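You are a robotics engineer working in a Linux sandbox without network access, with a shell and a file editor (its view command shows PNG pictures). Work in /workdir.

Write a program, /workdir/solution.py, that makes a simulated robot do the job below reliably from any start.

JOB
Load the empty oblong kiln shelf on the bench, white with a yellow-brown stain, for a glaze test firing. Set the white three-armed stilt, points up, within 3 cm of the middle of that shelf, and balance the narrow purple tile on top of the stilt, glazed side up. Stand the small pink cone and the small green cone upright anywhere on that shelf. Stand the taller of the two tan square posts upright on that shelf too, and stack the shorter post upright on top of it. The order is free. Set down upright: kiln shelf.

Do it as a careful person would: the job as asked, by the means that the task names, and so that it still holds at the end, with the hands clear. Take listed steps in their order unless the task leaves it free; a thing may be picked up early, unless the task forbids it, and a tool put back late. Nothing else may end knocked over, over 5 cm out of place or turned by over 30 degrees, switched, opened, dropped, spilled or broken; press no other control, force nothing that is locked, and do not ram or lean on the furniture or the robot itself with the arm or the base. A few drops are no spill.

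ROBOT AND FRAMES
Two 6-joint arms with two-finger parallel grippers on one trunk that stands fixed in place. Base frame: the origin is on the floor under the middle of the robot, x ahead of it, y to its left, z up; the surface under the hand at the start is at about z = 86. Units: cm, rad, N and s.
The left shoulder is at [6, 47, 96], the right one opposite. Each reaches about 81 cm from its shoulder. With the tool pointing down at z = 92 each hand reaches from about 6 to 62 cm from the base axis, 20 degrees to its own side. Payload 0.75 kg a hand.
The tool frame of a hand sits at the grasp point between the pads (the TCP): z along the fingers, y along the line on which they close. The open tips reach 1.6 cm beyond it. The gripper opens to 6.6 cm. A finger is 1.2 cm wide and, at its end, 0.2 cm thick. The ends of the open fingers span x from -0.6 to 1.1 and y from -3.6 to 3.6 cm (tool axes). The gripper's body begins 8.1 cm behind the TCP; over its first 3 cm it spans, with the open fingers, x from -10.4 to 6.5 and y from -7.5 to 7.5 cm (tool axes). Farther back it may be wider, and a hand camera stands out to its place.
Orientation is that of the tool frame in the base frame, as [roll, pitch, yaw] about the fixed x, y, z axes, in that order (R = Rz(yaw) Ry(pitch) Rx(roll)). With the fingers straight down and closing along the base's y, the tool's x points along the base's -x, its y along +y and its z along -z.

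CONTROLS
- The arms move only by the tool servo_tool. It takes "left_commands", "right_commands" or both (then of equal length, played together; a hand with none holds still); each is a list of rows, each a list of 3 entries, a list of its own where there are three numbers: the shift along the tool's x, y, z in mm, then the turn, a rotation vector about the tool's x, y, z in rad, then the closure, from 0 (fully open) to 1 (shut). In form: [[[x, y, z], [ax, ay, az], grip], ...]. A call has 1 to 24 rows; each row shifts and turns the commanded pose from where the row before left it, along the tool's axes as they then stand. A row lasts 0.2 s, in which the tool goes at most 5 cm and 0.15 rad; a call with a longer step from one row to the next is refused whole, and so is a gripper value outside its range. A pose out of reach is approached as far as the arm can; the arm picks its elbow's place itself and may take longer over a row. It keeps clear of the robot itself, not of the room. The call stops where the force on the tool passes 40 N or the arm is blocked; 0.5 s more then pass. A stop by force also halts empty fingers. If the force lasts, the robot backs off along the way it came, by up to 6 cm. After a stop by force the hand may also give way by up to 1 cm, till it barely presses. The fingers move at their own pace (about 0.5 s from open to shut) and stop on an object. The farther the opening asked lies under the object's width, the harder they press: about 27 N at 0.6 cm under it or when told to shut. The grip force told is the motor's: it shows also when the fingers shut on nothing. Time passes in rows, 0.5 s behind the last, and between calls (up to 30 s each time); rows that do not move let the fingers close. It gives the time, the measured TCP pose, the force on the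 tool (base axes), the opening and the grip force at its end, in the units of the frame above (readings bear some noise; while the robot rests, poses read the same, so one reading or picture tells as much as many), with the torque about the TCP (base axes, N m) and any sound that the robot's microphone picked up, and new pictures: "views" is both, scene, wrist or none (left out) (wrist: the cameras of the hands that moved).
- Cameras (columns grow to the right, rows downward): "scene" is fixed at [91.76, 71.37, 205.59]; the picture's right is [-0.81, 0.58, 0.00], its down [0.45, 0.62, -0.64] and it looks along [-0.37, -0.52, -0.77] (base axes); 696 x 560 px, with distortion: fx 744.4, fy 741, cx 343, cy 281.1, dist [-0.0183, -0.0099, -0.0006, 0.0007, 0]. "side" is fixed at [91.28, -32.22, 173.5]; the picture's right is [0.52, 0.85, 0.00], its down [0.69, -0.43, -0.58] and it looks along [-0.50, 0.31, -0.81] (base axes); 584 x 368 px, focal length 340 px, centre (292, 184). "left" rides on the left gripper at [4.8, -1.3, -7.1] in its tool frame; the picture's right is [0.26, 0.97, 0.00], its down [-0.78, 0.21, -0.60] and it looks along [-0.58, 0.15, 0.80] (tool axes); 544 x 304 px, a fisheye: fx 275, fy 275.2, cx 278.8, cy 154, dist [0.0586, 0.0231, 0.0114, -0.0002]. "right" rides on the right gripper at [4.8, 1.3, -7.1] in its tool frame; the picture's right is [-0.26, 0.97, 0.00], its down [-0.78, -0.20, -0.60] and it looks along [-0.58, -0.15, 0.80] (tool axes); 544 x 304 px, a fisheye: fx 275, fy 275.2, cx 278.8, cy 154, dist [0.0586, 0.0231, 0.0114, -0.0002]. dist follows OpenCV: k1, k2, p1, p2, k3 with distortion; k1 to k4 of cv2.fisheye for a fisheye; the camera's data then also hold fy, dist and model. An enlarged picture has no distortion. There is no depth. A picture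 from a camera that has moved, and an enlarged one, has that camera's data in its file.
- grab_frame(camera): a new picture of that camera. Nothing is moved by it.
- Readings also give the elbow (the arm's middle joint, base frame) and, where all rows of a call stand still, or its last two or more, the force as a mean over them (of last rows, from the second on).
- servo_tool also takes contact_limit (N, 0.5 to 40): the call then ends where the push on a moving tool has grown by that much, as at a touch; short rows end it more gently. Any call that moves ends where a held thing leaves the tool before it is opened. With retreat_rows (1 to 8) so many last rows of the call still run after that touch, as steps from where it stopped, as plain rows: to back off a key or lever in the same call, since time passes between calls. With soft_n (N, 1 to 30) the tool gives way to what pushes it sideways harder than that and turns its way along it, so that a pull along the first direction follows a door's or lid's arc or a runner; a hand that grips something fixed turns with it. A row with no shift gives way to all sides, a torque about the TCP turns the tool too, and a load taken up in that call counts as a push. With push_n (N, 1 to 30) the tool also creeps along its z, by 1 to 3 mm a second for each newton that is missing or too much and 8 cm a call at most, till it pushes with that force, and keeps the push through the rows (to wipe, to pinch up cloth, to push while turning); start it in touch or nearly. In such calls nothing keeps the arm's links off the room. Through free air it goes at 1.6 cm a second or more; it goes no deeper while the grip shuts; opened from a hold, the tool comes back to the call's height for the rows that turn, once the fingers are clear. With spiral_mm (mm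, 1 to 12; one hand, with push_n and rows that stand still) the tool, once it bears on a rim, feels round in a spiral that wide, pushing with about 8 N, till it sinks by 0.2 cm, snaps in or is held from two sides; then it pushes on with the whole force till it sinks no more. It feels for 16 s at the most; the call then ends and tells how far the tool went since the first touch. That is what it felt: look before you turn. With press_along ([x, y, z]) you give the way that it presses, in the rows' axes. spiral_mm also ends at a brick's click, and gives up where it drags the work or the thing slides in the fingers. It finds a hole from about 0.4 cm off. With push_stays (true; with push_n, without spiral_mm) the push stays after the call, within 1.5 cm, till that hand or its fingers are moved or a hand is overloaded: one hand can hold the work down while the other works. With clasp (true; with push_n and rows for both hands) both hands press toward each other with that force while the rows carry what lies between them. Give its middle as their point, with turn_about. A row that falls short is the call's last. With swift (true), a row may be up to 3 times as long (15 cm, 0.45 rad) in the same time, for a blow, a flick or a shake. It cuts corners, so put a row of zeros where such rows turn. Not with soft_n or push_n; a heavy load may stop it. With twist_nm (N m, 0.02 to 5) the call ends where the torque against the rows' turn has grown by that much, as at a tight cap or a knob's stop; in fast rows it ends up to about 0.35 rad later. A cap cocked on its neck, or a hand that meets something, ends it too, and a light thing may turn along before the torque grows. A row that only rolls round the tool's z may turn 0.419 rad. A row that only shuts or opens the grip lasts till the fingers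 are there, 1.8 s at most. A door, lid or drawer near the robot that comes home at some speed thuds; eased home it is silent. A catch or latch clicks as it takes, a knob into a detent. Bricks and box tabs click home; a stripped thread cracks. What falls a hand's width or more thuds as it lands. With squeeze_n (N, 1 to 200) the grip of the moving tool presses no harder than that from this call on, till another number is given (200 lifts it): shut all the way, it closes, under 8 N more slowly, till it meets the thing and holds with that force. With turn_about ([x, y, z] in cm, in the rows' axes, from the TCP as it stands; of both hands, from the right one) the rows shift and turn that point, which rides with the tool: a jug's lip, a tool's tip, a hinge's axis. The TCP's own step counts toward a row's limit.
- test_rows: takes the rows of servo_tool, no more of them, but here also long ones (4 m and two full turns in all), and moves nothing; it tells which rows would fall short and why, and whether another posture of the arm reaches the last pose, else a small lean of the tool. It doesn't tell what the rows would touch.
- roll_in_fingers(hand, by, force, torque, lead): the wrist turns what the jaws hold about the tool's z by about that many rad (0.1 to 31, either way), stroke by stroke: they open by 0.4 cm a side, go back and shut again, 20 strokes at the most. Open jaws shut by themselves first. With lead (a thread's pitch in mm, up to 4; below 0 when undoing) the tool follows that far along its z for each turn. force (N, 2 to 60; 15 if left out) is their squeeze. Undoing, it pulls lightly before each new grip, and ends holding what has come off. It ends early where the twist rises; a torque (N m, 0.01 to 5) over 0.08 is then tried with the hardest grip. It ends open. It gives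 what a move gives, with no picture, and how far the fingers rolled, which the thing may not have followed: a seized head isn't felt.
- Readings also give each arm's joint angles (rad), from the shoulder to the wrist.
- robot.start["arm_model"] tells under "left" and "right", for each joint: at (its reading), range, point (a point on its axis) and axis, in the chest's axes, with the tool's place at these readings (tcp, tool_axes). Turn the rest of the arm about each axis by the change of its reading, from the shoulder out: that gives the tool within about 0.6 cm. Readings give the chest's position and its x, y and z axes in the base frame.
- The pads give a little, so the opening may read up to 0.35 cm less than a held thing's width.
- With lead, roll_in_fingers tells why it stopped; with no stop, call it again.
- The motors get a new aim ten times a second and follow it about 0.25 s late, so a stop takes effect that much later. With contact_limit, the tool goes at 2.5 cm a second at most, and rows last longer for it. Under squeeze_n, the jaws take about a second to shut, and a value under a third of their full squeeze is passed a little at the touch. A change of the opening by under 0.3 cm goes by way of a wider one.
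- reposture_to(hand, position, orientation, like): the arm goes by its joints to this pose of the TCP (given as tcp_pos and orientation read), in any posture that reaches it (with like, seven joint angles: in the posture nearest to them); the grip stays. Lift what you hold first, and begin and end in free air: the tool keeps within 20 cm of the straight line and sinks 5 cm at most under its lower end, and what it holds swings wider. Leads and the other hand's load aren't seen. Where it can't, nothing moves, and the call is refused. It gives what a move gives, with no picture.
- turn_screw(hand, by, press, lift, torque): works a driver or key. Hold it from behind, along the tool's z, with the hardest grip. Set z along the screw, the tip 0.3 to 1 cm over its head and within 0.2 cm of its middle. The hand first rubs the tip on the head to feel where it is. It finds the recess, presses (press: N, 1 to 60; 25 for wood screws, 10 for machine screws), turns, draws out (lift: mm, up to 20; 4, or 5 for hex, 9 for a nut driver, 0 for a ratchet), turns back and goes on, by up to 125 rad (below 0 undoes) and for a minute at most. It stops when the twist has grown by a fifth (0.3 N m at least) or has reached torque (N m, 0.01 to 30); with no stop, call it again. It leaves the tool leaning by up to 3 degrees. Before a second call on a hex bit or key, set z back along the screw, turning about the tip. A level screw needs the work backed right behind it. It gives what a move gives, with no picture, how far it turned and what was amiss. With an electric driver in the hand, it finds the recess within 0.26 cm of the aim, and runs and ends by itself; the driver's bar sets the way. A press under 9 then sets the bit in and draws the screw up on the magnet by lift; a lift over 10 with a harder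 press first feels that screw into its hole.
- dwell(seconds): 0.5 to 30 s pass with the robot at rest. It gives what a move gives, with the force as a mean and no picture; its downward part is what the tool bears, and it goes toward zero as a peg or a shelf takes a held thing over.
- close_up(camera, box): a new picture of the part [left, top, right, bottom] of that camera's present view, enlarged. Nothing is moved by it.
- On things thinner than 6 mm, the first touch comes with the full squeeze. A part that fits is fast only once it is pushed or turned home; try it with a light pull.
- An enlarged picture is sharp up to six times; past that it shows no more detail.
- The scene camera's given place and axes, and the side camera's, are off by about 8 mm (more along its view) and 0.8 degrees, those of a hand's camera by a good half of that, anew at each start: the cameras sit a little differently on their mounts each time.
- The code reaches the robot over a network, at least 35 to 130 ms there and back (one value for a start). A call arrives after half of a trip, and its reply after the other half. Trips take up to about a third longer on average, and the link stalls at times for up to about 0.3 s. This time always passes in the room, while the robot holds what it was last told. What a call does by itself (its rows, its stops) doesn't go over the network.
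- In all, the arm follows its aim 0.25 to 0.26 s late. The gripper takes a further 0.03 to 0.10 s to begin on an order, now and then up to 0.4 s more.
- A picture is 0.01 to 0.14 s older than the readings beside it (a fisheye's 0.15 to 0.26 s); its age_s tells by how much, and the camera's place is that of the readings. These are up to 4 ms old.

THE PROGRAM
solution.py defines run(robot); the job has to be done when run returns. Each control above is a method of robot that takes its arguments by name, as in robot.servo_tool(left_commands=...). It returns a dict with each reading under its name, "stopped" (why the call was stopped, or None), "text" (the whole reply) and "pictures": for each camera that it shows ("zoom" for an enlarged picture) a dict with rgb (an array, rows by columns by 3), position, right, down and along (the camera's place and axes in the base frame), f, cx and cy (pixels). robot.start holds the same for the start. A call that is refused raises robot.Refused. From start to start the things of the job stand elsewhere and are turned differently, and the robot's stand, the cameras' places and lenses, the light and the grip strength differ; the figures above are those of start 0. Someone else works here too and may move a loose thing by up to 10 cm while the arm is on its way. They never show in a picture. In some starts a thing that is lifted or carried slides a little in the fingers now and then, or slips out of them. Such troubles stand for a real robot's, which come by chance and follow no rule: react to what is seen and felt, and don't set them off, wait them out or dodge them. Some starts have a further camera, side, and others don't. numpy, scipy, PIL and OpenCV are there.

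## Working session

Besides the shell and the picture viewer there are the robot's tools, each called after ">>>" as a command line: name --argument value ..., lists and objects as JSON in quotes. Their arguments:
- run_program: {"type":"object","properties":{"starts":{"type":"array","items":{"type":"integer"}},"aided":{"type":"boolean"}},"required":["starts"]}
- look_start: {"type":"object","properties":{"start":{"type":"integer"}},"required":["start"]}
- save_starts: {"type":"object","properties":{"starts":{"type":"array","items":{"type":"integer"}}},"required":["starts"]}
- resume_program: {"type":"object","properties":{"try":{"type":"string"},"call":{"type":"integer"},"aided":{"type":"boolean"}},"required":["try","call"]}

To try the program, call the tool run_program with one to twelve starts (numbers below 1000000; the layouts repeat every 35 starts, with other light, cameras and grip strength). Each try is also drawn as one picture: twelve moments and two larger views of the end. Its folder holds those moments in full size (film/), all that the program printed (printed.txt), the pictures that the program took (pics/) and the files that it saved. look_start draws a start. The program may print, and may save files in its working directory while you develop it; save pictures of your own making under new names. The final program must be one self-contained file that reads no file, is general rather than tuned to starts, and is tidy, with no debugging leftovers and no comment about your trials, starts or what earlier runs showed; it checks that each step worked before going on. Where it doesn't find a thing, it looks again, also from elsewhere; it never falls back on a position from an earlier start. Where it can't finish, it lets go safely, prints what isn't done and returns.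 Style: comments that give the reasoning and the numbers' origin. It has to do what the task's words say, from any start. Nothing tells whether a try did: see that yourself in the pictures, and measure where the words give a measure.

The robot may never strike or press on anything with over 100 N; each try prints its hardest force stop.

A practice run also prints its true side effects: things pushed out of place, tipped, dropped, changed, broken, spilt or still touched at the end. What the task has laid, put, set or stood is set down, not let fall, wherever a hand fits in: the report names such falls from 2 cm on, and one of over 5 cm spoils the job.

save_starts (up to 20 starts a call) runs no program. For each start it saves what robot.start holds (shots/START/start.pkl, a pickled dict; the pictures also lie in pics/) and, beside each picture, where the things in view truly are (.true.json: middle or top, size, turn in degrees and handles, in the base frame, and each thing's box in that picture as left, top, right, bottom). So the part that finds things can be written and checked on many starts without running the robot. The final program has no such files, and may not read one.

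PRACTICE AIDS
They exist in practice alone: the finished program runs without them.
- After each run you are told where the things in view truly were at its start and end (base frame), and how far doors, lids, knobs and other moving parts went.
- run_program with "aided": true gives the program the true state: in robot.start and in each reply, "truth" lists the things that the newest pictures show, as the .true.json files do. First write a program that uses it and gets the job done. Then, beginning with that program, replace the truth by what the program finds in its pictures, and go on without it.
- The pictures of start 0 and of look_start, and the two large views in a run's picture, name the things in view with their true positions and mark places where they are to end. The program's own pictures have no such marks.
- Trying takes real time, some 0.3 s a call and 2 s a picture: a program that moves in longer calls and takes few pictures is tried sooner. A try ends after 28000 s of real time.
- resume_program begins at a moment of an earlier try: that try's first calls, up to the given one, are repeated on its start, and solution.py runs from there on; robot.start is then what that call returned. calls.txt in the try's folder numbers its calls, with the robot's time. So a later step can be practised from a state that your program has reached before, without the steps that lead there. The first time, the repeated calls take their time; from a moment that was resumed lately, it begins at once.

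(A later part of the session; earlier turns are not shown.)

```bash
cd /workdir; cat dev/p2*.py dev/p3*.py dev/p4*.py
```

```text
# ---------------------------------------------------------------------------
# The things' shapes, measured in close-ups. Origin: middle of the foot, z up.
# ---------------------------------------------------------------------------

def box(x0, x1, y0, y1, z0, z1):
    return np.array(list(itertools.product((x0, x1), (y0, y1), (z0, z1))), float)


def ring(radius, z, corners=8, x=0.0):
    angles = np.arange(corners) * 2 * np.pi / corners
    return np.c_[x + radius * np.cos(angles), radius * np.sin(angles), np.full(corners, z)]


class Shape:
    """Convex parts, and points along their edges and along marks on their faces.

    `core` lists points at which the thing shows its colour, and `symmetry` tells how often it looks
    the same in one turn.
    """

    def __init__(self, parts, marks=(), core=(), spacing=0.25, symmetry=1, outline=True):
        self.parts = [np.array(part, float) for part in parts]
        self.core, self.symmetry = np.array(core, float), symmetry
        self.corners = np.vstack(self.parts)
        self.height = self.corners[:, 2].max()
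        self.middle = np.array([0, 0, self.height / 2])
        self.radius = np.linalg.norm(self.corners - self.middle, axis=1).max()
        self.planes, edges = [], []
        for index, part in enumerate(self.parts):
            hull = ConvexHull(part)
            self.planes.append(np.unique(hull.equations.round(4), axis=0).astype(np.float32))
            for face, others in enumerate(hull.neighbors if outline else []):
                for k, other in enumerate(others):
                    normals = hull.equations[[face, other], :3]
                    if other > face and normals[0] @ normals[1] < 0.9999:
                        edges.append((*part[np.delete(hull.simplices[face], k)], *normals, index))
        for loop, normal in marks:
            edges += [(a, b, normal, normal, 0) for a, b in zip(loop, np.roll(loop, -1, 0))]
        rows = []
        for a, b, first, second, index in edges:
            length = np.linalg.norm(b - a)
            count = int(round(length / spacing))
            rows += [np.r_[a + (b - a) * (i + 0.5) / count, (b - a) / length, first, second, index]
                     for i in range(count)]
        rows = np.array(rows)
        self.points, self.tangents, self.first, self.second = np.split(rows[:, :12], 4, 1)
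        self.owner = rows[:, 12].astype(int)
        # Fewer points do for collision tests.
        points = np.vstack([self.corners, self.points])
        self.skin = points[np.unique(np.round(points / (3 * spacing)), axis=0, return_index=True)[1]]
        # A blunt edge shows only where it is part of the outline.
        creases = (self.first * self.second).sum(1)
        self.blunt = (creases > 0.65) & (creases < 0.99995)

    def hides(self, eye, points, owner=None):
        """Which points a part other than their own covers, all in the shape's frame."""
        hidden = np.zeros(len(points), bool)
        for index, planes in enumerate(self.planes):
            near = points @ planes[:, :3].T + planes[:, 3] - 0.01
            slope = (eye - points) @ planes[:, :3].T
            cut = -near / np.where(np.abs(slope) < 1e-9, 1e-9, slope)
            enter = np.where(slope < 0, cut, 0).max(1).clip(0)
            leave = np.where(slope >= 0, cut, 1).min(1).clip(None, 1)
            hidden |= (enter < leave) & (True if owner is None else owner != index)
        return hidden

    def visible(self, eye):
        first = ((eye - self.points) * self.first).sum(1) > 0
        second = ((eye - self.points) * self.second).sum(1) > 0
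        seen = np.where(self.blunt, first ^ second, first | second)
        if len(self.parts) > 1:
            seen[seen] = ~self.hides(eye, self.points[seen], self.owner[seen])
        return seen

    def distance(self, points):
        """How far points lie outside (beside corners, a little too low); below zero inside."""
        columns = np.ones((4, points.size // 3), np.float32)
        columns[:3] = points.reshape(-1, 3).T
        return np.min([(planes @ columns).max(0) for planes in self.planes], 0).reshape(points.shape[:-1])


def post_shape(width, height, bore):
    # The flanks bulge: the corners stand in by 5.5 % of the half width.
    half, corner = width / 2, width / 2 * 0.945
    section = [(corner * x, corner * y) for x in (-1, 1) for y in (-1, 1)]
    section += [(half, 0), (-half, 0), (0, half), (0, -half)]
    return Shape([[(x, y, z) for x, y in section for z in (0, height)]],
                 [(ring(bore, height, 16), UP), (ring(bore, 0, 16), -UP)],
                 np.vstack([ring(1.4, share * height, 4) for share in (0.2, 0.6, 1)]), 0.35, 4)


def three_times(points):
    return [np.array(points) @ rot([0, 0, k * 120 * DEG]).T for k in range(3)]


# The stilt's origin is its hub. Each arm carries a point 2.8 cm out.
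ARM_TOP = 1.05
STILT_PARTS = (three_times(box(0, 3.36, -0.58, 0.58, 0, ARM_TOP))
               + three_times(np.vstack([ring(0.37, ARM_TOP, x=2.8), ring(0.08, 2.3, x=2.8)])))
# Turned over so, it has its arms where they were and its points on their other face.
STILT_OVER = pose(rot([np.pi, 0, 0]), ARM_TOP * UP)
# A cone is a three-sided spike on a plate.
CONE_SHAPE = Shape([box(-1.68, 1.68, -1.28, 1.28, 0, 0.65),
                    [(0.61, 0, 0.65), (-0.75, 0.8, 0.65), (-0.75, -0.8, 0.65),
                     (0.7, 0, 6.15), (0.41, 0.18, 6.15), (0.41, -0.18, 6.15)]],
                   core=np.vstack([box(-1.15, 1.15, -0.8, 0.8, 0.65, 0.65)[::2],
                                   [(-0.2, 0, 1.5), (-0.05, 0, 2.5), (0.1, 0, 3.5)]]))
SHAPES = {
    "stilt": Shape(STILT_PARTS, core=np.vstack(three_times([(x, 0, ARM_TOP) for x in (0.5, 1.1, 1.7)])),
                   symmetry=3),
    "tile": Shape([box(-7.58, 7.58, -0.92, 0.92, 0, 0.94)],
                  core=[(x, 0, 0.94) for x in np.linspace(-7, 7, 9)], spacing=0.3, symmetry=2),
    "pink cone": CONE_SHAPE,
    "green cone": CONE_SHAPE,
    "tall post": post_shape(4.22, 10.15, 1.01),
    "short post": post_shape(3.84, 5.03, 0.91),
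}
# The order of work: the far middle first, and the stack last, so that no arm has to pass it.
THINGS = list(SHAPES)


def lying(shape, down):
    """The pose in which the shape lies over the origin with that direction of its own pointing down."""
    frame = pose(Rotation.align_vectors(-UP, down)[0].as_matrix(), np.zeros(3))
    return shifted(frame, -np.r_[apply(frame, shape.core).mean(0)[:2], apply(frame, shape.corners)[:, 2].min()])


def fallen(frame):
    """Whether a thing let go in that pose stays down: the stilt and the cones tip at 60 to 75 degrees."""
    return frame[2, 2] < 0.4


# How a thing can lie once it has fallen over. A cone rests on its tip and an edge of its plate, and
# the stilt on its three points, on two arms' ends, or on those and their points.
UPRIGHT = np.eye(4)
FALLEN_CONE = [lying(CONE_SHAPE, down) for down in ((1, 0, 0.18), (-1, 0, 0.38), (0, 1, 0.2), (0, -1, 0.2))]
FALLEN = {"stilt": [lying(SHAPES["stilt"], down) for down in (UP, (-1, 0, 0), (-1, 0, 0.45))], "tile": [],
          "pink cone": FALLEN_CONE, "green cone": FALLEN_CONE,
          **{name: [lying(SHAPES[name], (1, 0, 0))] for name in ("tall post", "short post")}}
# The hand can't always turn a low thing all the way up again, but from these poses it rights itself:
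# the stilt on two arms' ends at 35 or 62 degrees, a cone on an edge of its plate at 30.
TILTED_CONE = [lying(CONE_SHAPE, (0.58 * x, 0.58 * y, -1)) for x, y in ((1, 0), (-1, 0), (0, 1), (0, -1))]
TILTED = {"stilt": [lying(SHAPES["stilt"], (x, 0, -1)) for x in (-0.7, -1.88)],
          "pink cone": TILTED_CONE, "green cone": TILTED_CONE}


def look_alikes(name):
    """The turns about its own vertical after which a thing looks the same."""
    return np.array([flat_pose(0, 0, 0, yaw) for yaw in np.linspace(0, 2 * np.pi, SHAPES[name].symmetry, False)])


def nearest_rest(name, frame):
    """The way in which a thing comes to stand or lie if it is let go in that pose."""
    rests = [rest @ turn for rest in FALLEN[name] for turn in look_alikes(name)] if fallen(frame) else []
    return max(rests, key=lambda rest: rest[2, :3] @ frame[2, :3], default=UPRIGHT)


# The shelf is 50 x 25 x 2.2. Its white coat ends short of the tan rim, and that border is the
# sharpest line on it.
SHELF_HALF, SHELF_HEIGHT = np.array([25.0, 12.5]), 2.2
COAT_HALF = np.array([24.17, 12.08])
SHELF_Z = BENCH_Z + SHELF_HEIGHT
SHAPES["shelf"] = Shape(
    [box(-SHELF_HALF[0], SHELF_HALF[0], -SHELF_HALF[1], SHELF_HALF[1], 0, SHELF_HEIGHT)],
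    [(np.array([[*(COAT_HALF * signs), SHELF_HEIGHT] for signs in ((1, 1), (-1, 1), (-1, -1), (1, -1))]), UP)],
    spacing=0.6, symmetry=2, outline=False)


def silhouette(view, shape, frame, mask=None):
    """The pixels that the shape covers in that pose, drawn into the mask if one is given."""
    mask = np.zeros(view.usable.shape, np.uint8) if mask is None else mask
    for part in shape.parts:
        points = apply(frame, part)
        depth = (points - view.frame[:3, 3]) @ view.frame[:3, 2]
        if (depth < 1).all():
            continue
        # Corners behind the camera give way to the points where their edges leave its view.
        front, back = points[depth >= 1], points[depth < 1]
        share = (depth[depth >= 1, None] - 1) / (depth[depth >= 1, None] - depth[None, depth < 1])
        cuts = front[:, None] + share[..., None] * (back[None] - front[:, None])
        pixels = view.project(np.vstack([front, cuts.reshape(-1, 3)])).clip(-3e4, 3e4)
        cv2.fillConvexPoly(mask, cv2.convexHull((pixels * 8).astype(np.int32)), 1, shift=3)
    return mask


def hidden_by(solids, eye, points):
    """Which points one of the solids, each a shape and its pose, hides from the eye."""
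    hidden = np.zeros(len(points), bool)
    for shape, frame in solids:
        hidden |= shape.hides(apply(inverse(frame), eye), apply(inverse(frame), points))
    return hidden


def edge_matches(view, shape, frame, reach, others=(), whiteness=False):
    """Looks across the shape's visible edges, `reach` pixels each way, for the sharpest step.

    Gives the edge points (shape's frame), their normals and matches in the picture, and the steps'
    heights. With `whiteness`, only a fall from white on the way outward counts.
    """
    eye = view.frame[:3, 3]
    seen = shape.visible(apply(inverse(frame), eye))
    local, tangents = shape.points[seen], shape.tangents[seen]
    points = apply(frame, local)
    pixels = view.project(points)
    along = view.project(points + 0.05 * tangents @ frame[:3, :3].T) - pixels
    along /= np.linalg.norm(along, axis=1, keepdims=True) + 1e-9
    normals = along[:, ::-1] * [-1, 1]
    keep = ((points - eye) @ view.frame[:3, 2] > 2) & ~hidden_by(others, eye, points)
    for side in (-1, 0, 1):
        keep &= view.shows(pixels + side * (reach + 2) * normals)
    local, pixels, along, normals = local[keep], pixels[keep], along[keep], normals[keep]
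    if not len(local):
        return local, normals, pixels, np.zeros(0)
    steps = np.arange(-int(reach) - 2, int(reach) + 3)
    line = pixels[:, None] + steps[None, :, None] * normals[:, None]
    profile = sum(sample(view.rgb, line + t * along[:, None]) for t in (-1.5, 0, 1.5)) / 3
    if whiteness:
        # The rim has about half the coat's blue; what is darker still must not count again.
        blue = (profile[..., 2] / (profile[..., 2].max(1, keepdims=True) + 10)).clip(0.5)
        strength = (blue[:, :-2] - blue[:, 2:]).clip(0)
    else:
        # A change of hue marks an outline more surely than one of brightness, as shadows have too.
        change = np.log((profile[:, 2:] + 25) / (profile[:, :-2] + 25))
        mean = change.mean(-1, keepdims=True)
        strength = np.sqrt(mean[..., 0] ** 2 + 3 * ((change - mean) ** 2).sum(-1))
    nearness = np.exp(-0.5 * (steps[2:-2] / (0.8 * reach)) ** 2)
    peaks = (strength[:, 1:-1] >= strength[:, 2:]) & (strength[:, 1:-1] >= strength[:, :-2])
    best = (np.sqrt(strength[:, 1:-1]) * peaks * nearness).argmax(1) + 1
    rows = np.arange(len(best))
    before, peak, after = (strength[rows, best + k] for k in (-1, 0, 1))
    offset = steps[best + 1] + (0.5 * (after - before) / (2 * peak - before - after + 1e-6)).clip(-0.5, 0.5)
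    return local, normals, pixels + offset[:, None] * normals, peak * peaks[rows, best - 1]


def edge_misses(view, matches, frame, camera=None):
    """How far, in pixels, the edges in that pose lie from their matches."""
    local, normals, matched, _ = matches
    return ((view.project(apply(frame, local), camera) - matched) * normals).sum(1)


def strong(matches, least=0.05):
    keep = matches[3] > least
    return tuple(part[keep] for part in matches)


# ---------------------------------------------------------------------------
# Finding the shelf
# ---------------------------------------------------------------------------

def plane_grid(x0, x1, y0, y1, z, step):
    """Points of a level plane; rows run along y and columns along x."""
    x, y = np.meshgrid(np.arange(x0, x1, step), np.arange(y0, y1, step))
    return np.stack([x, y, np.full_like(x, z)], -1)


def tones(rgb):
    """Brightness, redness and yellowness as log ratios, which light and exposure only shift."""
    red, green, blue = np.moveaxis(np.log(rgb + 8), -1, 0)
    return np.stack([(red + green + blue) / 3, red - green, green - blue], -1)


def wood_tone(view):
    """The bench's tone in this picture: the median over the strip in front of the shelves."""
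    pixels = view.project(plane_grid(26, 50, -60, 60, BENCH_Z, 0.7))
    values = tones(sample(view.rgb, pixels)[view.shows(pixels)])
    return np.median(values[values[:, 0] > np.percentile(values[:, 0], 75) - 0.7], 0)


def find_shelf(view):
    """The pose of the oblong white patch that is as large as the shelf's coat, or None."""
    step = 0.5
    grid = plane_grid(25, 105, -75, 75, SHELF_Z, step)
    pixels = view.project(grid)
    tone = tones(sample(view.rgb, pixels)) - wood_tone(view)
    # Against the wood, the coat is brighter by about 0.37, less red by 0.13, less yellow by 0.16.
    known = view.shows(pixels) & (tone[..., 0] > -0.8)
    white = known & (tone[..., 0] > 0.08) & (tone[..., 1] < -0.05) & (tone[..., 2] < -0.06)
    votes = np.where(white, 1, np.where(known, -0.5, 0)).astype(np.float32)
    span = np.arange(-29, 29.1, step)
    offsets = np.stack(np.meshgrid(span, span), -1)
    best = (-np.inf,)
    for yaw in np.arange(0, 180, 3) * DEG:
        outside = (np.abs(offsets @ rot([0, 0, yaw])[:2, :2]) - COAT_HALF).max(-1)
        # White inside and none in a band round it, which rules out the larger cream shelf.
        stencil = np.where(outside < 0, 1, np.where(outside < 2.5, -1.5, 0)).astype(np.float32)
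        score = cv2.filter2D(votes, -1, stencil, borderType=cv2.BORDER_CONSTANT)
        at = np.unravel_index(score.argmax(), score.shape)
        best = max(best, (score[at] / (stencil > 0).sum(), *grid[at][:2], yaw))
    return flat_pose(best[1], best[2], BENCH_Z, best[3]) if best[0] > 0.45 else None


def fit_shelf(view, frame, others=(), level=False):
    """Fits the coat's border. Gives the shelf's pose and the share of the border that fits.

    With `level`, the camera's height and tilt are set too: the oblong's known size fixes them far
    better than the 0.8 cm and 0.8 degrees to which they are given.
    """
    shape, given, scale = SHAPES["shelf"], view.frame, view.pixels_per_cm(frame[:3, 3])
    spread = [5, 5, 0.2] + ([1.2, 0.02, 0.02] if level else [1e-5] * 3)

    def poses(x):
        # The camera turns about the shelf, so that levelling leaves the shelf where it is.
        pivot = pose(np.eye(3), frame[:3, 3])
        return (nudged(frame, np.array([x[0], x[1], 0, 0, 0, x[2]])),
                nudged(pivot, np.array([0, 0, x[3], x[4], x[5], 0])) @ inverse(pivot) @ given)

    x = np.zeros(6)
    for reach in (2.0, 1.0, 0.4, 0.25):
        matches = edge_matches(view, shape, poses(x)[0], max(reach * scale, 3), others, whiteness=True)
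        found = strong(matches, 0.04)
        if len(found[0]) < 20:
            view.frame = given
            return frame, 0.0
        x, _ = robust_fit(lambda p: edge_misses(view, found, *poses(p)), x, spread,
                          max(0.15 * reach * scale, 0.4))
        view.frame = poses(x)[1]
    close = np.abs(edge_misses(view, found, poses(x)[0])) < max(0.15 * scale, 1.0)
    return poses(x)[0], close.sum() / len(matches[0])


# ---------------------------------------------------------------------------
# Where a hand's camera truly is: its picture is matched with a map of the bench's scratches and
# the shelf's stains, drawn from the scene camera
# ---------------------------------------------------------------------------

MAP_STEP = 0.1      # cm a cell: about the width of a scratch


def relief(view, points, usable):
    """The fine markings at the points of a plane, evened in contrast, and where they are known."""
    pixels = view.project(points)
    known = view.shows(pixels, usable) & ((points - view.frame[:3, 3]) @ view.frame[:3, 2] > 2)
    # Scratches and stains stand out most in blue.
    level = np.log(0.3 * view.rgb[..., 1] + 0.7 * view.rgb[..., 2] + 15)
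    cell = np.linalg.norm(np.gradient(pixels, axis=0), axis=-1)
    values = np.where(cell > 1.7, sample(blur(level, 1.0), pixels), sample(level, pixels))
    weight = known.astype(np.float32)

    def mean(image, sigma):
        return blur(image * weight, sigma) / (blur(weight, sigma) + 1e-4)

    fine = mean(values, 0.8) - mean(values, 4.0)
    return fine / np.sqrt(mean(fine ** 2, 8.0) + 0.006 ** 2) * weight, known


class PlaneMap:
    """The markings of one level surface, in that surface's own frame."""

    def __init__(self, view, frame, extent, z, usable):
        self.points = plane_grid(*extent, z, MAP_STEP).astype(np.float32)
        self.marks, self.known = relief(view, apply(frame, self.points), usable)

    def matches(self, view, frame, usable, reach, half=16):
        """Patches that the view and the map share, sought within `reach` cm.

        Gives their places in the base frame, their pixels, and for each two weighted directions in
        the plane: a patch with one straight scratch tells nothing along it.
        """
        eye = apply(inverse(frame), view.frame[:3, 3])
        height = eye[2] - self.points[0, 0, 2]
        # Beyond three and a half times the camera's height the plane is seen too flat.
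        limit = min(3.5 * height, 42)
        rough = self.points[::10, ::10]
        near = view.shows(view.project(apply(frame, rough)), usable) & self.known[::10, ::10]
        near &= np.linalg.norm(rough - eye, axis=-1) < limit
        if near.sum() < 8:
            return []
        rows, columns = np.nonzero(near)
        top, left = max(10 * rows.min() - 10, 0), max(10 * columns.min() - 10, 0)
        points = self.points[top:10 * rows.max() + 10, left:10 * columns.max() + 10]
        marks, known = relief(view, apply(frame, points), usable)
        known &= np.linalg.norm(points - eye, axis=-1) < limit
        share = cv2.blur(known.astype(np.float32), (2 * half + 1,) * 2, borderType=cv2.BORDER_CONSTANT)
        margin = int(reach / MAP_STEP) + 1
        padded = np.pad(self.marks, margin)
        stride = int(np.clip(np.sqrt(known.sum() / 220), 0.6 * half, 2 * half))
        found = []
        for row in range(half, marks.shape[0] - half, stride):
            for column in range(half, marks.shape[1] - half, stride):
                if share[row, column] < 0.8:
                    continue
                patch = marks[row - half:row + half + 1, column - half:column + half + 1]
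                r, c, size = top + row - half, left + column - half, 2 * (half + margin) + 1
                window = padded[r:r + size, c:c + size]
                if patch.std() < 0.5 or window.std() < 0.3:
                    continue
                score = cv2.matchTemplate(window, patch, cv2.TM_CCOEFF_NORMED)
                _, peak, _, (x, y) = cv2.minMaxLoc(score)
                if peak < 0.45 or not (0 < x < 2 * margin and 0 < y < 2 * margin):
                    continue
                s = score[y - 1:y + 2, x - 1:x + 2]
                cross = (s[0, 2] + s[2, 0] - s[0, 0] - s[2, 2]) / 4
                bend = np.array([[2 * peak - s[1, 0] - s[1, 2], cross], [cross, 2 * peak - s[0, 1] - s[2, 1]]])
                fine = np.linalg.solve(bend + 0.01 * np.eye(2), [s[1, 2] - s[1, 0], s[2, 1] - s[0, 1]]) / 2
                sharpness, axes = np.linalg.eigh(bend)
                place = points[row, column] + np.r_[np.array([x, y]) - margin + fine.clip(-1, 1), 0] * MAP_STEP
                found.append((apply(frame, place), view.project(apply(frame, points[row, column])),
                              np.sqrt((sharpness / 0.15).clip(0.02, 1))[:, None] * axes.T @ frame[:2, :2].T))
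        return found


def bare_wood(view):
    """Pixels whose surroundings have the wood's tone; other things' tops lie off its plane."""
    small = cv2.resize(view.rgb, None, fx=0.25, fy=0.25, interpolation=cv2.INTER_AREA)
    light, red, yellow = np.moveaxis(tones(cv2.medianBlur(small, 5)) - wood_tone(view), -1, 0)
    # The wood's grain and shadows change redness and yellowness in step. The cream shelf is less red.
    tint = red - 0.6 * yellow
    wood = (light > -0.7) & (light < 0.3) & (tint + red > -0.075) & (tint > -0.06) & (tint < 0.12)
    return cv2.resize(grow(wood, -1).astype(np.uint8), tuple(view.size), interpolation=cv2.INTER_NEAREST) > 0


class Clutter:
    """All else on the bench, as one solid: it may lie wherever a patch 5 cm wide is not seen to be clear.

    One camera can't tell its height; 3.3 cm covers the other shelf with its tiles, and a sponge.
    """
    GRID = plane_grid(20, 100, -80, 80, BENCH_Z + 1, 0.5)
    middle, radius, skin = np.zeros(3), np.inf, np.zeros((1, 3))

    def __init__(self, clear):
        self.aside = 0.5 * cv2.distanceTransform(grow(grow(clear, 5), -5).astype(np.uint8), cv2.DIST_L2, 5)

    def distance(self, points):
        cells = np.round((points - self.GRID[0, 0])[..., 1::-1] / 0.5).astype(int)
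        cells = cells.clip(0, np.array(self.aside.shape) - 1)
        return np.maximum(self.aside[cells[..., 0], cells[..., 1]], points[..., 2] - BENCH_Z - 3.3)


def patch_misses(view, found, camera):
    """How far, in cm on their plane, the patches' pixels point beside their places."""
    places, pixels, weights = found
    rays = np.c_[(pixels - view.centre) / view.focal, np.ones(len(pixels))] @ camera[:3, :3].T
    hits = camera[:3, 3] + rays * (places[:, 2:] - camera[2, 3]) / np.minimum(rays[:, 2:], -0.02)
    return np.einsum("nij,nj->ni", weights, (hits - places)[:, :2])


def consensus(view, found, spread):
    """The camera step that most patches agree on, by trying the steps that random triples ask for."""
    base = patch_misses(view, found, view.frame)
    slopes = np.stack([(patch_misses(view, found, nudged(view.frame, 1e-3 * e)) - base) / 1e-3
                       for e in np.eye(6)], -1)
    picks = np.random.default_rng(0).integers(len(base), size=(600, 3))
    a, b = slopes[picks].reshape(-1, 6, 6) / 0.1, base[picks].reshape(-1, 6, 1) / 0.1
    steps = -np.linalg.solve(a.transpose(0, 2, 1) @ a + np.diag(spread ** -2.0), a.transpose(0, 2, 1) @ b)[..., 0]
    misses = np.linalg.norm(base + np.einsum("nij,kj->kni", slopes, steps), axis=-1)
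    best = (np.exp(-(misses / 0.25) ** 2).sum(1) - 0.3 * ((steps / spread) ** 2).sum(1)).argmax()
    return steps[best], misses[best] < 0.35


def locate_camera(view, surfaces, shelf, others, spread):
    """Moves the view's frame to where the maps and the shelf's border put it.

    `surfaces` lists (map, frame, usable pixels). Gives the covariance of the result, or None with
    the frame unchanged if too few patches agree.
    """
    given, spread = view.frame, np.asarray(spread, float)
    height = max(given[2, 3] - BENCH_Z, 8)
    first = min(2 * (spread[0] + 1.5 * height * spread[3]), 5.0)
    for reach in ([first] if first > 1 else []) + [1.0, 0.4]:
        found = [match for plane, frame, usable in surfaces
                 for match in plane.matches(view, frame, usable(view), reach)]
        if len(found) < 6:
            view.frame = given
            return None
        found = tuple(np.array(part) for part in zip(*found))
        if reach > 0.5:
            step, agree = consensus(view, found, spread if reach > 1 else spread / 2)
            view.frame = nudged(view.frame, step)
            found = tuple(part[agree] for part in found)
        border = strong(edge_matches(view, SHAPES["shelf"], shelf, {1.0: 10, 0.4: 4}.get(reach, 0), others,
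                                     whiteness=True), 0.12) if reach <= 1 else None

        def residuals(x):
            camera = nudged(given, x)
            misses = patch_misses(view, found, camera).ravel() / 0.04
            return misses if border is None else np.r_[misses, edge_misses(view, border, shelf, camera) / 0.8]

        x, covariance = robust_fit(residuals, difference(view.frame, given), spread, 1.0 if reach < 0.5 else 2.5)
        view.frame = nudged(given, x)
    close = np.linalg.norm(patch_misses(view, found, view.frame), axis=1) < 0.1
    if close.sum() < 8 or close.mean() < 0.5:
        view.frame = given
        return None
    return covariance
```

```bash
cd /workdir; cat dev/p5*.py dev/p8*.py
```

```text
# ---------------------------------------------------------------------------
# Finding the small things: by colour first, then by their outlines
# ---------------------------------------------------------------------------

def ramp(values, low, high):
    return np.clip((values - low) / (high - low), 0, 1)


def likeness(view, name, points):
    """From 0 to 1, how well the picture has that thing's colour at the points; NaN where unseen.

    In redness and yellowness against the wood, white is (-0.12, -0.16), purple (0.05, -0.55), pink
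    (0, -0.12) to (0.3, 0) in shade, green (-0.22, 0) and tan (-0.05, 0.2) to (0.2, 0.55) in shade.
    """
    pixels = view.project(points)
    flat = np.resize(pixels, (pixels.size // 2000 + 1, 1000, 2))
    rgb = sample(view.smooth, flat).reshape(-1, 3)[:pixels.size // 2].reshape(points.shape)
    _, red, yellow = np.moveaxis(tones(rgb) - view.wood, -1, 0)
    if name == "stilt":
        like = ramp(-red - yellow, 0.05, 0.16) * ramp(-np.abs(red - yellow), -0.18, -0.1)
    elif name == "tile":
        like = ramp(-yellow, 0.2, 0.33)
    elif name == "pink cone":
        like = ramp(red - yellow, 0.04, 0.1) * ramp(yellow, -0.35, -0.25) * ramp(red, -0.1, -0.05)
    elif name == "green cone":
        like = ramp(0.7 * yellow - red, 0.06, 0.13) * ramp(-red, 0.03, 0.1)
    else:
        like = ramp(yellow - red, 0.09, 0.18) * ramp(yellow, 0.06, 0.12)
    ahead = (points - view.frame[:3, 3]) @ view.frame[:3, 2] > 2
    return np.where(view.shows(pixels) & ahead, like, np.nan)


def edge_field(view, points, radius):
    """Round the points, the strength of edges in eight directions, at 5 pixels a cm and spread by one."""
    scale, pixels = view.pixels_per_cm(points.mean(0)), view.project(points)
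    zoom = min(5 / scale, 1.0)
    low = np.clip(pixels.min(0) - 1.4 * radius * scale, 0, view.size - 24).astype(int)
    high = np.clip(pixels.max(0) + 1.4 * radius * scale, low + 24, view.size).astype(int)
    crop = view.rgb[low[1]:high[1], low[0]:high[0]]
    small = cv2.resize(crop, tuple(np.ceil((high - low) * zoom).astype(int) + 1), interpolation=cv2.INTER_AREA)
    level = np.log(blur(small, 0.6) + 25)
    mean = level.mean(-1, keepdims=True)
    down, right = np.gradient(np.concatenate([mean, 1.7 * (level - mean)], -1), axis=(0, 1))
    xx, xy, yy = (right * right).sum(-1), (right * down).sum(-1), (down * down).sum(-1)
    field = []
    for angle in np.arange(8, dtype=np.float32) * np.pi / 8:
        across = xx * np.cos(angle) ** 2 + xy * np.sin(2 * angle) + yy * np.sin(angle) ** 2
        strength = (np.sqrt(across.clip(0)) - 1.5 * np.sqrt((xx + yy - across).clip(0))).clip(0)
        field.append(cv2.dilate(strength / (strength + 0.03), np.ones((3, 3))))
    return np.array(field), low, np.array(small.shape[1::-1]) / (high - low)


def guesses(view, name, rest, places, count):
    """The likeliest poses of a thing that lies as `rest` has it at one of the places."""
    shape = SHAPES[name]
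    core = apply(rest, shape.core)
    axis = np.outer(np.percentile(core[:, 2], [10, 50, 90]), UP)
    places = places[np.nan_to_num(likeness(view, name, places[:, None] + axis)).max(1) > 0.5]
    if not len(places):
        return []
    # Seen from afar, the same edges show over a wide block of places.
    size = 0.2 * np.linalg.norm(places - view.frame[:3, 3], axis=1).min()
    blocks = np.unique(np.c_[places[:, :2] // size, places[:, 2]], axis=0, return_inverse=True)[1].ravel()
    period = 2 * np.pi / (shape.symmetry if abs(rest[2, 2]) > 0.9 else 1)
    yaws = np.linspace(0, period, int(period * max(np.linalg.norm(core[:, :2], axis=1).max(), 1.8) / 0.5), False)
    found = []
    for block in range(blocks.max() + 1):
        spots = places[blocks == block]
        middle = spots.mean(0)
        field, low, zoom = edge_field(view, spots + apply(rest, shape.middle), shape.radius)
        for yaw in yaws:
            frame = flat_pose(*middle, yaw) @ rest
            seen = np.nonzero(shape.visible(apply(inverse(frame), view.frame[:3, 3])))[0]
            seen = seen[::len(seen) // 45 + 1]
            points = apply(frame, shape.points[seen])
            along = view.project(points + 0.05 * shape.tangents[seen] @ frame[:3, :3].T) - view.project(points)
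            bins = np.round(np.arctan2(along[:, 0], -along[:, 1]) * 8 / np.pi).astype(int) % 8
            pixels = view.project(points + (spots - middle)[:, None])
            cells = ((pixels - low + 0.5) * zoom).astype(int).clip(0, np.array(field.shape[:0:-1]) - 1)
            edges = np.where(view.shows(pixels), field[bins, cells[..., 1], cells[..., 0]], 0.3).mean(1)
            colour = likeness(view, name, apply(frame, shape.core) + (spots - middle)[:, None])
            score = edges * (0.3 + np.nan_to_num(colour, nan=0.3).mean(1))
            found += [(score[i], yaw, *spots[i]) for i in np.argsort(-score)[:3]]
    best = []
    for _, yaw, *place in sorted(found, reverse=True):
        frame = flat_pose(*place, yaw) @ rest
        if all(np.linalg.norm(frame[:3, 3] - other[:3, 3]) > 1.5
               or abs(wrap(yaw - yaw_of(other @ inverse(rest)), period)) > 0.5 for other in best):
            best.append(frame)
            if len(best) == count:
                break
    return best


Fit = namedtuple("Fit", "frame quality share")      # how well it fits, and how much is in view: 0 to 1
# How far a fit may shift along and turn about each axis.
ON_A_SURFACE = [1.0, 1.0, 1e-4, 1e-5, 1e-5, 0.3]
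ANYHOW = [1.0, 1.0, 0.6, 0.15, 0.15, 0.3]
# Poses that a fit can mistake for the right one: a cone turned on the spot, the tile slid along itself.
MISTAKES = {name: [flat_pose(0, 0, 0, k * np.pi / 2) for k in (1, 2, 3)] * ("cone" in name) for name in THINGS}
MISTAKES["tile"] = [flat_pose(x, 0, 0, 0) for x in np.arange(-10.45, 10.5, 1.1)]


def fit_edges(views, name, frame, freedom, axes, reaches=(0.6, 0.3, 0.15)):
    """Fits the thing's edges, within the freedom about those axes, to views given with what may hide it."""
    shape, local, x = SHAPES[name], inverse(axes) @ frame, np.zeros(6)

    def placed(step):
        return axes @ nudged(np.eye(4), step) @ local

    for reach in reaches:
        found = []
        for view, others in views:
            pixels = reach * view.pixels_per_cm(apply(frame, shape.middle))
            matches = strong(edge_matches(view, shape, placed(x), max(pixels, 2), others), 0.035)
            found.append((view, matches, np.sqrt(np.minimum(matches[3] / 0.15, 1)) / max(0.2 * pixels, 0.5)))
        if sum(len(weight) for _, _, weight in found) < 10:
            break
        x, _ = robust_fit(lambda step: np.concatenate([weight * edge_misses(view, matches, placed(step))
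                                                       for view, matches, weight in found]), x, freedom, 1.0, 4)
    return placed(x)


def judge(view, name, frame, others):
    """How well the view bears out the thing's edges and colour in that pose."""
    shape, eye = SHAPES[name], view.frame[:3, 3]
    scale = view.pixels_per_cm(apply(frame, shape.middle))
    matches = edge_matches(view, shape, frame, max(0.2 * scale, 3), others)
    share = len(matches[0]) / max(shape.visible(apply(inverse(frame), eye)).sum(), 1)
    core = apply(frame, shape.core)
    colour = likeness(view, name, core)[~hidden_by(others, eye, core)]
    if len(matches[0]) < 10 or np.isnan(colour).all():
        return Fit(frame, 0.0, 0.0)
    near = ramp(-np.abs(edge_misses(view, matches, frame)) / max(0.07 * scale, 0.8), -2, -1)
    support = (near * ramp(matches[3], 0.02, 0.08)).mean()
    # In the hand's shade the stilt's white takes on the bench's colour; so near, its outline is proof enough.
    tint = max(ramp(np.nanmean(colour), 0.1, 0.5), 0.9 * (name == "stilt" and scale > 15))
    return Fit(frame, float(support * tint), float(share))


def fit_thing(view, name, frame, others, freedom=ON_A_SURFACE, reaches=(0.6, 0.3, 0.15)):
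    axes = pose(np.eye(3), frame[:3, 3])
    return judge(view, name, fit_edges([(view, others)], name, frame, freedom, axes, reaches), others)


def better(fit, rivals, by):
    """The best of the rivals if it beats the fit by that much, and not by going out of view; else the fit."""
    rivals = [rival for rival in rivals if rival.quality > fit.quality + by and rival.share > 0.8 * fit.share]
    return max(rivals, key=lambda rival: rival.quality, default=fit)


def best_fit(view, name, frame, others):
    """Fits a thing that rests about there. Where that leaves a doubt, other explanations are tried."""
    fit = fit_thing(view, name, frame, others)
    if 0.3 < fit.quality < 0.95 and view.pixels_per_cm(frame[:3, 3]) > 10:
        fit = better(fit, [fit_thing(view, name, fit.frame @ change, others)
                           for change in MISTAKES[name] if frame[2, 2] > 0.9], 0.03)
    # Only a camera near by can tell that a thing is propped on something.
    if 0.15 < fit.quality < 0.85 and np.linalg.norm((frame - view.frame)[:3, 3]) < 45:
        fit = better(fit, [fit_thing(view, name, fit.frame, others, ANYHOW, reaches=(0.9, 0.6, 0.3, 0.15))], 0.15)
    return fit


# ---------------------------------------------------------------------------
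# What is known of the bench
# ---------------------------------------------------------------------------

SUPPORT = {"tile": "stilt", "short post": "tall post"}
# The stilt's points are 4.85 cm apart, too far for the 1.9 cm tile, which therefore lies across the
# hub between them: square to one arm and 0.55 cm toward it, which leaves 0.6 cm to the nearest points.
SEATS = {"tile": np.array([flat_pose(0, 0, ARM_TOP + 0.12, k * 120 * DEG) @ flat_pose(0.55, 0, 0, np.pi / 2)
                           for k in range(3)]),
         "short post": flat_pose(0, 0, SHAPES["tall post"].height, 0)[None]}
# A right fit scores 0.75 to 1, or down to 0.4 in poor light, and a fit to anything else rarely above 0.55.
GONE, STILL_THERE, FOUND = 0.35, 0.55, 0.68


class World:
    """The poses of the shelf and the things, kept up to date from the cameras."""

    def __init__(self, robot):
        self.robot = robot
        self.shelf = self.scene_frame = self.wood_map = self.coat_map = self.clutter = None
        # A lost thing keeps its last pose, so that the arms still keep clear of that place.
        self.things, self.lost = {}, set()

    def knows(self, name):
        return name in self.things and name not in self.lost

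    def solids(self, *without):
        return [(SHAPES[name], frame) for name, frame in self.things.items() if name not in without]

    def on_shelf(self, points, margin=0.0):
        return (np.abs(apply(inverse(self.shelf), points)[..., :2]) < SHELF_HALF - margin).all(-1)

    def ground(self, points):
        """The height of the shelf or the bench under the points."""
        return np.where(self.on_shelf(points), SHELF_Z, BENCH_Z)

    def at_rest(self, name, frame):
        """How a thing that is free in about that pose will stand or lie on what is under it."""
        rest = nearest_rest(name, frame)
        x, y, _ = middle = apply(frame, SHAPES[name].core.mean(0) * (rest is not UPRIGHT))
        z = self.ground(middle)
        if self.knows(SUPPORT.get(name)):
            seat = (self.things[SUPPORT[name]] @ SEATS[name][0])[:3, 3]
            z = seat[2] if np.linalg.norm((middle - seat)[:2]) < 2 and middle[2] > seat[2] - 0.7 else z
        return flat_pose(x, y, z, yaw_of(frame @ inverse(rest))) @ rest

    def places(self, name, middle, radius=13):
        """Points round the middle at which the thing could stand; it may have been moved by 10 cm."""
        x, y = np.round(middle[:2])
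        grid = plane_grid(max(x - radius, 18), x + radius, y - radius, y + radius, BENCH_Z, 0.5).reshape(-1, 3)
        grid[:, 2] = self.ground(grid)
        if self.knows(SUPPORT.get(name)):
            x, y, z = (self.things[SUPPORT[name]] @ SEATS[name][0])[:3, 3]
            grid = np.vstack([grid, plane_grid(x - 2.5, x + 2.6, y - 2.5, y + 2.6, z, 0.5).reshape(-1, 3)])
        return grid[np.linalg.norm(grid[:, :2] - middle[:2], axis=1) < radius]

    def set_tone(self, view):
        """Sets the wood's tone in this view, from the wood and the shelf's coat that it shows."""
        wood = self.wood_map.points[::10, ::10][self.wood_map.known[::10, ::10]]
        coat = apply(self.shelf, self.coat_map.points[::10, ::10].reshape(-1, 3))
        points = np.vstack([wood, coat])
        pixels = view.project(points)
        values = tones(sample(view.smooth, pixels[None])[0])
        values[len(wood):] -= [0.34, -0.125, -0.16]
        away = np.linalg.norm(points - view.frame[:3, 3], axis=1)
        seen = view.shows(pixels) & ((points - view.frame[:3, 3]) @ view.frame[:3, 2] > 2)
        near = seen & (away < away[seen].min(initial=1e3) + 30)
        view.wood = np.median(values[near], 0) if near.any() else tones(np.median(view.rgb, (0, 1)))

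    def scene(self, middle=None, radius=14):
        """The scene camera's picture, or its close-up round a point; None if that is out of view."""
        if middle is None:
            view = View(self.robot.grab_frame(camera="scene")["pictures"]["scene"])
        else:
            whole = View(self.robot.start["pictures"]["scene"])
            whole.frame = self.scene_frame
            centre, half = whole.project(middle), int(radius * whole.pixels_per_cm(middle))
            if not whole.shows(centre):
                return None
            corner = np.clip(centre - half, 0, whole.size - 2 * half).astype(int)
            reply = self.robot.close_up(camera="scene", box=[*corner.tolist(), *(corner + 2 * half).tolist()])
            view = View(reply["pictures"]["zoom"])
        view.frame = self.scene_frame
        self.set_tone(view)
        return view

    def sharp_scene(self):
        """The scene camera's whole view at three times its plain sharpness."""
        whole = View(self.robot.grab_frame(camera="scene")["pictures"]["scene"])
        size = (whole.size * 0.345).astype(int)
        corners = [((whole.size - size) * share).astype(int) for share in itertools.product((0, 0.5, 1), repeat=2)]
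        return stitch(whole, [View(self.robot.close_up(
            camera="scene", box=[*corner.tolist(), *(corner + size).tolist()])["pictures"]["zoom"])
            for corner in corners])

    def map_bench(self):
        """Finds the shelf and the things, and maps the markings of bench and shelf."""
        view = self.sharp_scene()
        rough = find_shelf(view)
        if rough is None:
            raise Trouble("the shelf is not in sight")
        self.shelf, share = fit_shelf(view, rough, level=True)
        if share < 0.4:
            raise Trouble("the shelf's border does not show")
        self.scene_frame, view.wood = view.frame, wood_tone(view)
        self.search_everywhere(view)
        free = view.usable & ~self.covered(view)
        bench, wood = free & ~grow(silhouette(view, SHAPES["shelf"], self.shelf), 4), bare_wood(view)
        # Nothing else lies on the shelf, on the things, or before the bench's edge at x = 23.5.
        clear = view.shows(view.project(Clutter.GRID), view.usable & (wood | ~bench))
        self.clutter = Clutter(clear | self.on_shelf(Clutter.GRID, -1) | (Clutter.GRID[..., 0] < 27))
        self.wood_map = PlaneMap(view, np.eye(4), (24, 100, -80, 80), BENCH_Z, bench & wood)
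        self.coat_map = PlaneMap(view, self.shelf, (-23.8, 23.8, -11.7, 11.7), SHELF_HEIGHT, free)

    def covered(self, view):
        mask = np.zeros(view.usable.shape, np.uint8)
        for shape, frame in self.solids():
            silhouette(view, shape, frame, mask)
        return grow(mask, 4)

    def look(self, arm, held=None):
        """A view from the hand. Where the maps tell its place, that corrects the arm's calibration."""
        view = arm.picture()
        believed, usable = view.frame, view.usable
        if held is not None:
            view.usable = usable & ~grow(silhouette(view, SHAPES[held.name], arm.tool() @ inverse(held.grasp.tool)), 8)
        surfaces = [(self.wood_map, np.eye(4), lambda v: v.usable & ~self.covered(v)
                     & ~grow(silhouette(v, SHAPES["shelf"], self.shelf), 4)),
                    (self.coat_map, self.shelf, lambda v: v.usable & ~self.covered(v))]
        # Before the first sighting the camera may be 5 cm and 7 degrees off, later hardly at all.
        for share in ([1, 0.6, 0.4, 0.2][min(len(arm.sightings), 3)], 0.7):
            covariance = locate_camera(view, surfaces, self.shelf, self.solids(),
                                       share * np.array([2, 2, 1, 0.05, 0.05, 0.05]))
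            if covariance is not None:
                break
        if covariance is not None and arm.mount is not None:
            # The camera's uncertain turn also shifts the tool, which lies some way before it.
            tool = view.frame @ inverse(arm.mount)
            lever = np.eye(6)
            lever[:3, 3:] = np.cross(np.eye(3), tool[:3, 3] - view.frame[:3, 3]).T
            arm.calibrate(tool, lever @ covariance @ lever.T)
            believed = arm.tool() @ arm.mount
        view.frame = believed
        self.set_tone(view)
        view.usable = usable
        return view

    def note(self, name, frame):
        self.things[name] = frame
        self.lost.discard(name)

    def fit(self, view, name, frame, others):
        """Fits a thing that rests about there; the stilt also turned over, where its points would have room."""
        fit = best_fit(view, name, frame, others)
        over = fit.frame @ STILT_OVER
        if name == "stilt" and apply(over, SHAPES[name].corners)[:, 2].min() > self.ground(over[:3, 3]) - 0.4:
            fit = better(fit, [best_fit(view, name, over, others)], 0.0)
        return fit

    def search(self, view, name, places, rests, carried=()):
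        """Looks for a thing at those places, lying in one of those ways; tells whether it is there."""
        others = self.solids(name, *self.lost) + list(carried)
        fits = []
        for rest in rests:
            fits += [fit_thing(view, name, guess, others) for guess in guesses(view, name, rest, places, 5)]
            if any(fit.quality > 0.9 and fit.share > 0.7 for fit in fits):
                break
        for fit in sorted((fit for fit in fits if fit.share > 0.4), key=lambda fit: -fit.quality)[:2]:
            fit = self.fit(view, name, fit.frame, others)
            middle = apply(fit.frame, SHAPES[name].core).mean(0)
            taken = any(shape.distance(apply(inverse(other), middle)) < 0.2 for shape, other in others)
            if fit.quality > FOUND and fit.share > 0.4 and not taken:
                self.note(name, self.foot_first(name, fit.frame))
                return True
        return False

    def foot_first(self, name, frame):
        """A post's ends look alike. One that has fallen over has its foot at the end where it stood."""
        if "post" not in name or name not in self.things or not fallen(frame):
            return frame
        reverse = frame @ pose(rot([np.pi, 0, 0]), SHAPES[name].height * UP)
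        return min(frame, reverse, key=lambda each: np.linalg.norm((each - self.things[name])[:2, 3]))

    def search_everywhere(self, view):
        """For what is missing: first in the strip before the shelves, and the tall things first, which
        may hide others."""
        for anywhere, name in itertools.product((False, True), ("tall post", "short post", *THINGS[:4])):
            if not self.knows(name):
                places = self.places(name, np.array([40, 0]), 75)
                self.search(view, name, places[anywhere | (places[:, 0] < 52) & (places[:, 2] == BENCH_Z)], [UPRIGHT])

    def refresh(self, view, name, finest=0.0, carried=()):
        """Checks a thing, and looks round for it if it is not in its place. Tells whether it was seen.

        Its pose is corrected, unless by less than `finest` cm, which a distant camera can't judge.
        """
        known, others = self.things[name], self.solids(name, *self.lost) + list(carried)
        fit, settled = self.fit(view, name, known, others), self.at_rest(name, known)
        if displacement(name, settled, known) > 0.05:
            fit = better(fit, [self.fit(view, name, settled, others)], 0.0)
        if fit.share > 0.3 and fit.quality > (STILL_THERE if self.knows(name) else FOUND):
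            self.note(name, fit.frame if displacement(name, fit.frame, known) >= finest else known)
            return True
        if fit.share <= 0.3 and self.knows(name):
            return False
        # The sliver that shows of a half hidden thing is no proof that it has gone.
        if fit.quality < GONE and fit.share > 0.45:
            self.lost.add(name)
        return self.search(view, name, self.places(name, known[:3, 3]), [UPRIGHT] + FALLEN[name], carried)

    def loaded(self, name):
        """Whether this thing carries the one that belongs on it."""
        return any(self.knows(load) and np.linalg.norm((self.things[load] - self.things[name])[:2, 3]) < 2.5
                   and (self.things[load] - self.things[name])[2, 3] > 0.6
                   for load in SUPPORT if SUPPORT[load] == name)

    def done(self, name):
        """Whether a thing stands where the job wants it."""
        if not self.knows(name) or self.things[name][2, 2] < np.cos(5 * DEG):
            return False
        place = self.things[name][:3, 3]
        if name in SUPPORT:
            support = SUPPORT[name]
            return (self.done(support) and self.loaded(support)
                    and np.linalg.norm((place - self.things[support][:3, 3])[:2]) < 1.2)
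        if name == "stilt":
            # The middle of its outline is 0.6 cm off its hub, and that too must be within the 3 cm.
            return np.linalg.norm((place - self.shelf[:3, 3])[:2]) < 2.2
        return self.on_shelf(place, 2.2) and abs(place[2] - SHELF_Z) < 0.5

    def survey(self):
        """Checks everything with the scene camera, close up where the plain picture leaves a doubt."""
        view = self.scene()
        self.follow_shelf(view)
        for name in sorted(self.things, key=lambda name: -self.things[name][2, 3]):
            known = self.things[name]
            fit = fit_thing(view, name, known, self.solids(name, *self.lost))
            sure = fit.quality > 0.8 and displacement(name, fit.frame, known) < 0.6
            if not (self.knows(name) and (sure or self.loaded(name))):
                near = self.scene(known[:3, 3] + 2 * UP)
                if near is not None:
                    self.refresh(near, name, 0.4)
        self.search_everywhere(view)

    def follow_shelf(self, view):
        """If the shelf has been pushed, moves it, and what is on it, to its new place."""
        frame, share = fit_shelf(view, self.shelf, self.solids())
        rough = find_shelf(view) if share < 0.5 else None
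        if rough is not None:
            # The search knows no difference between the shelf's two ends; the map does.
            flipped = abs(wrap(yaw_of(rough) - yaw_of(self.shelf))) > np.pi / 2
            frame, share = fit_shelf(view, rough @ flat_pose(0, 0, 0, np.pi * flipped), self.solids())
        if share >= 0.5 and displacement("shelf", frame, self.shelf) > 0.5:
            for name, thing in list(self.things.items()):
                if self.on_shelf(thing[:3, 3]):
                    self.things[name] = frame @ inverse(self.shelf) @ thing
            self.shelf = frame


def displacement(name, frame, other):
    """The farthest that any corner of the thing lies from its place in the other pose."""
    corners = SHAPES[name].corners
    return np.linalg.norm(apply(frame, corners) - apply(other, corners), axis=1).max()
```

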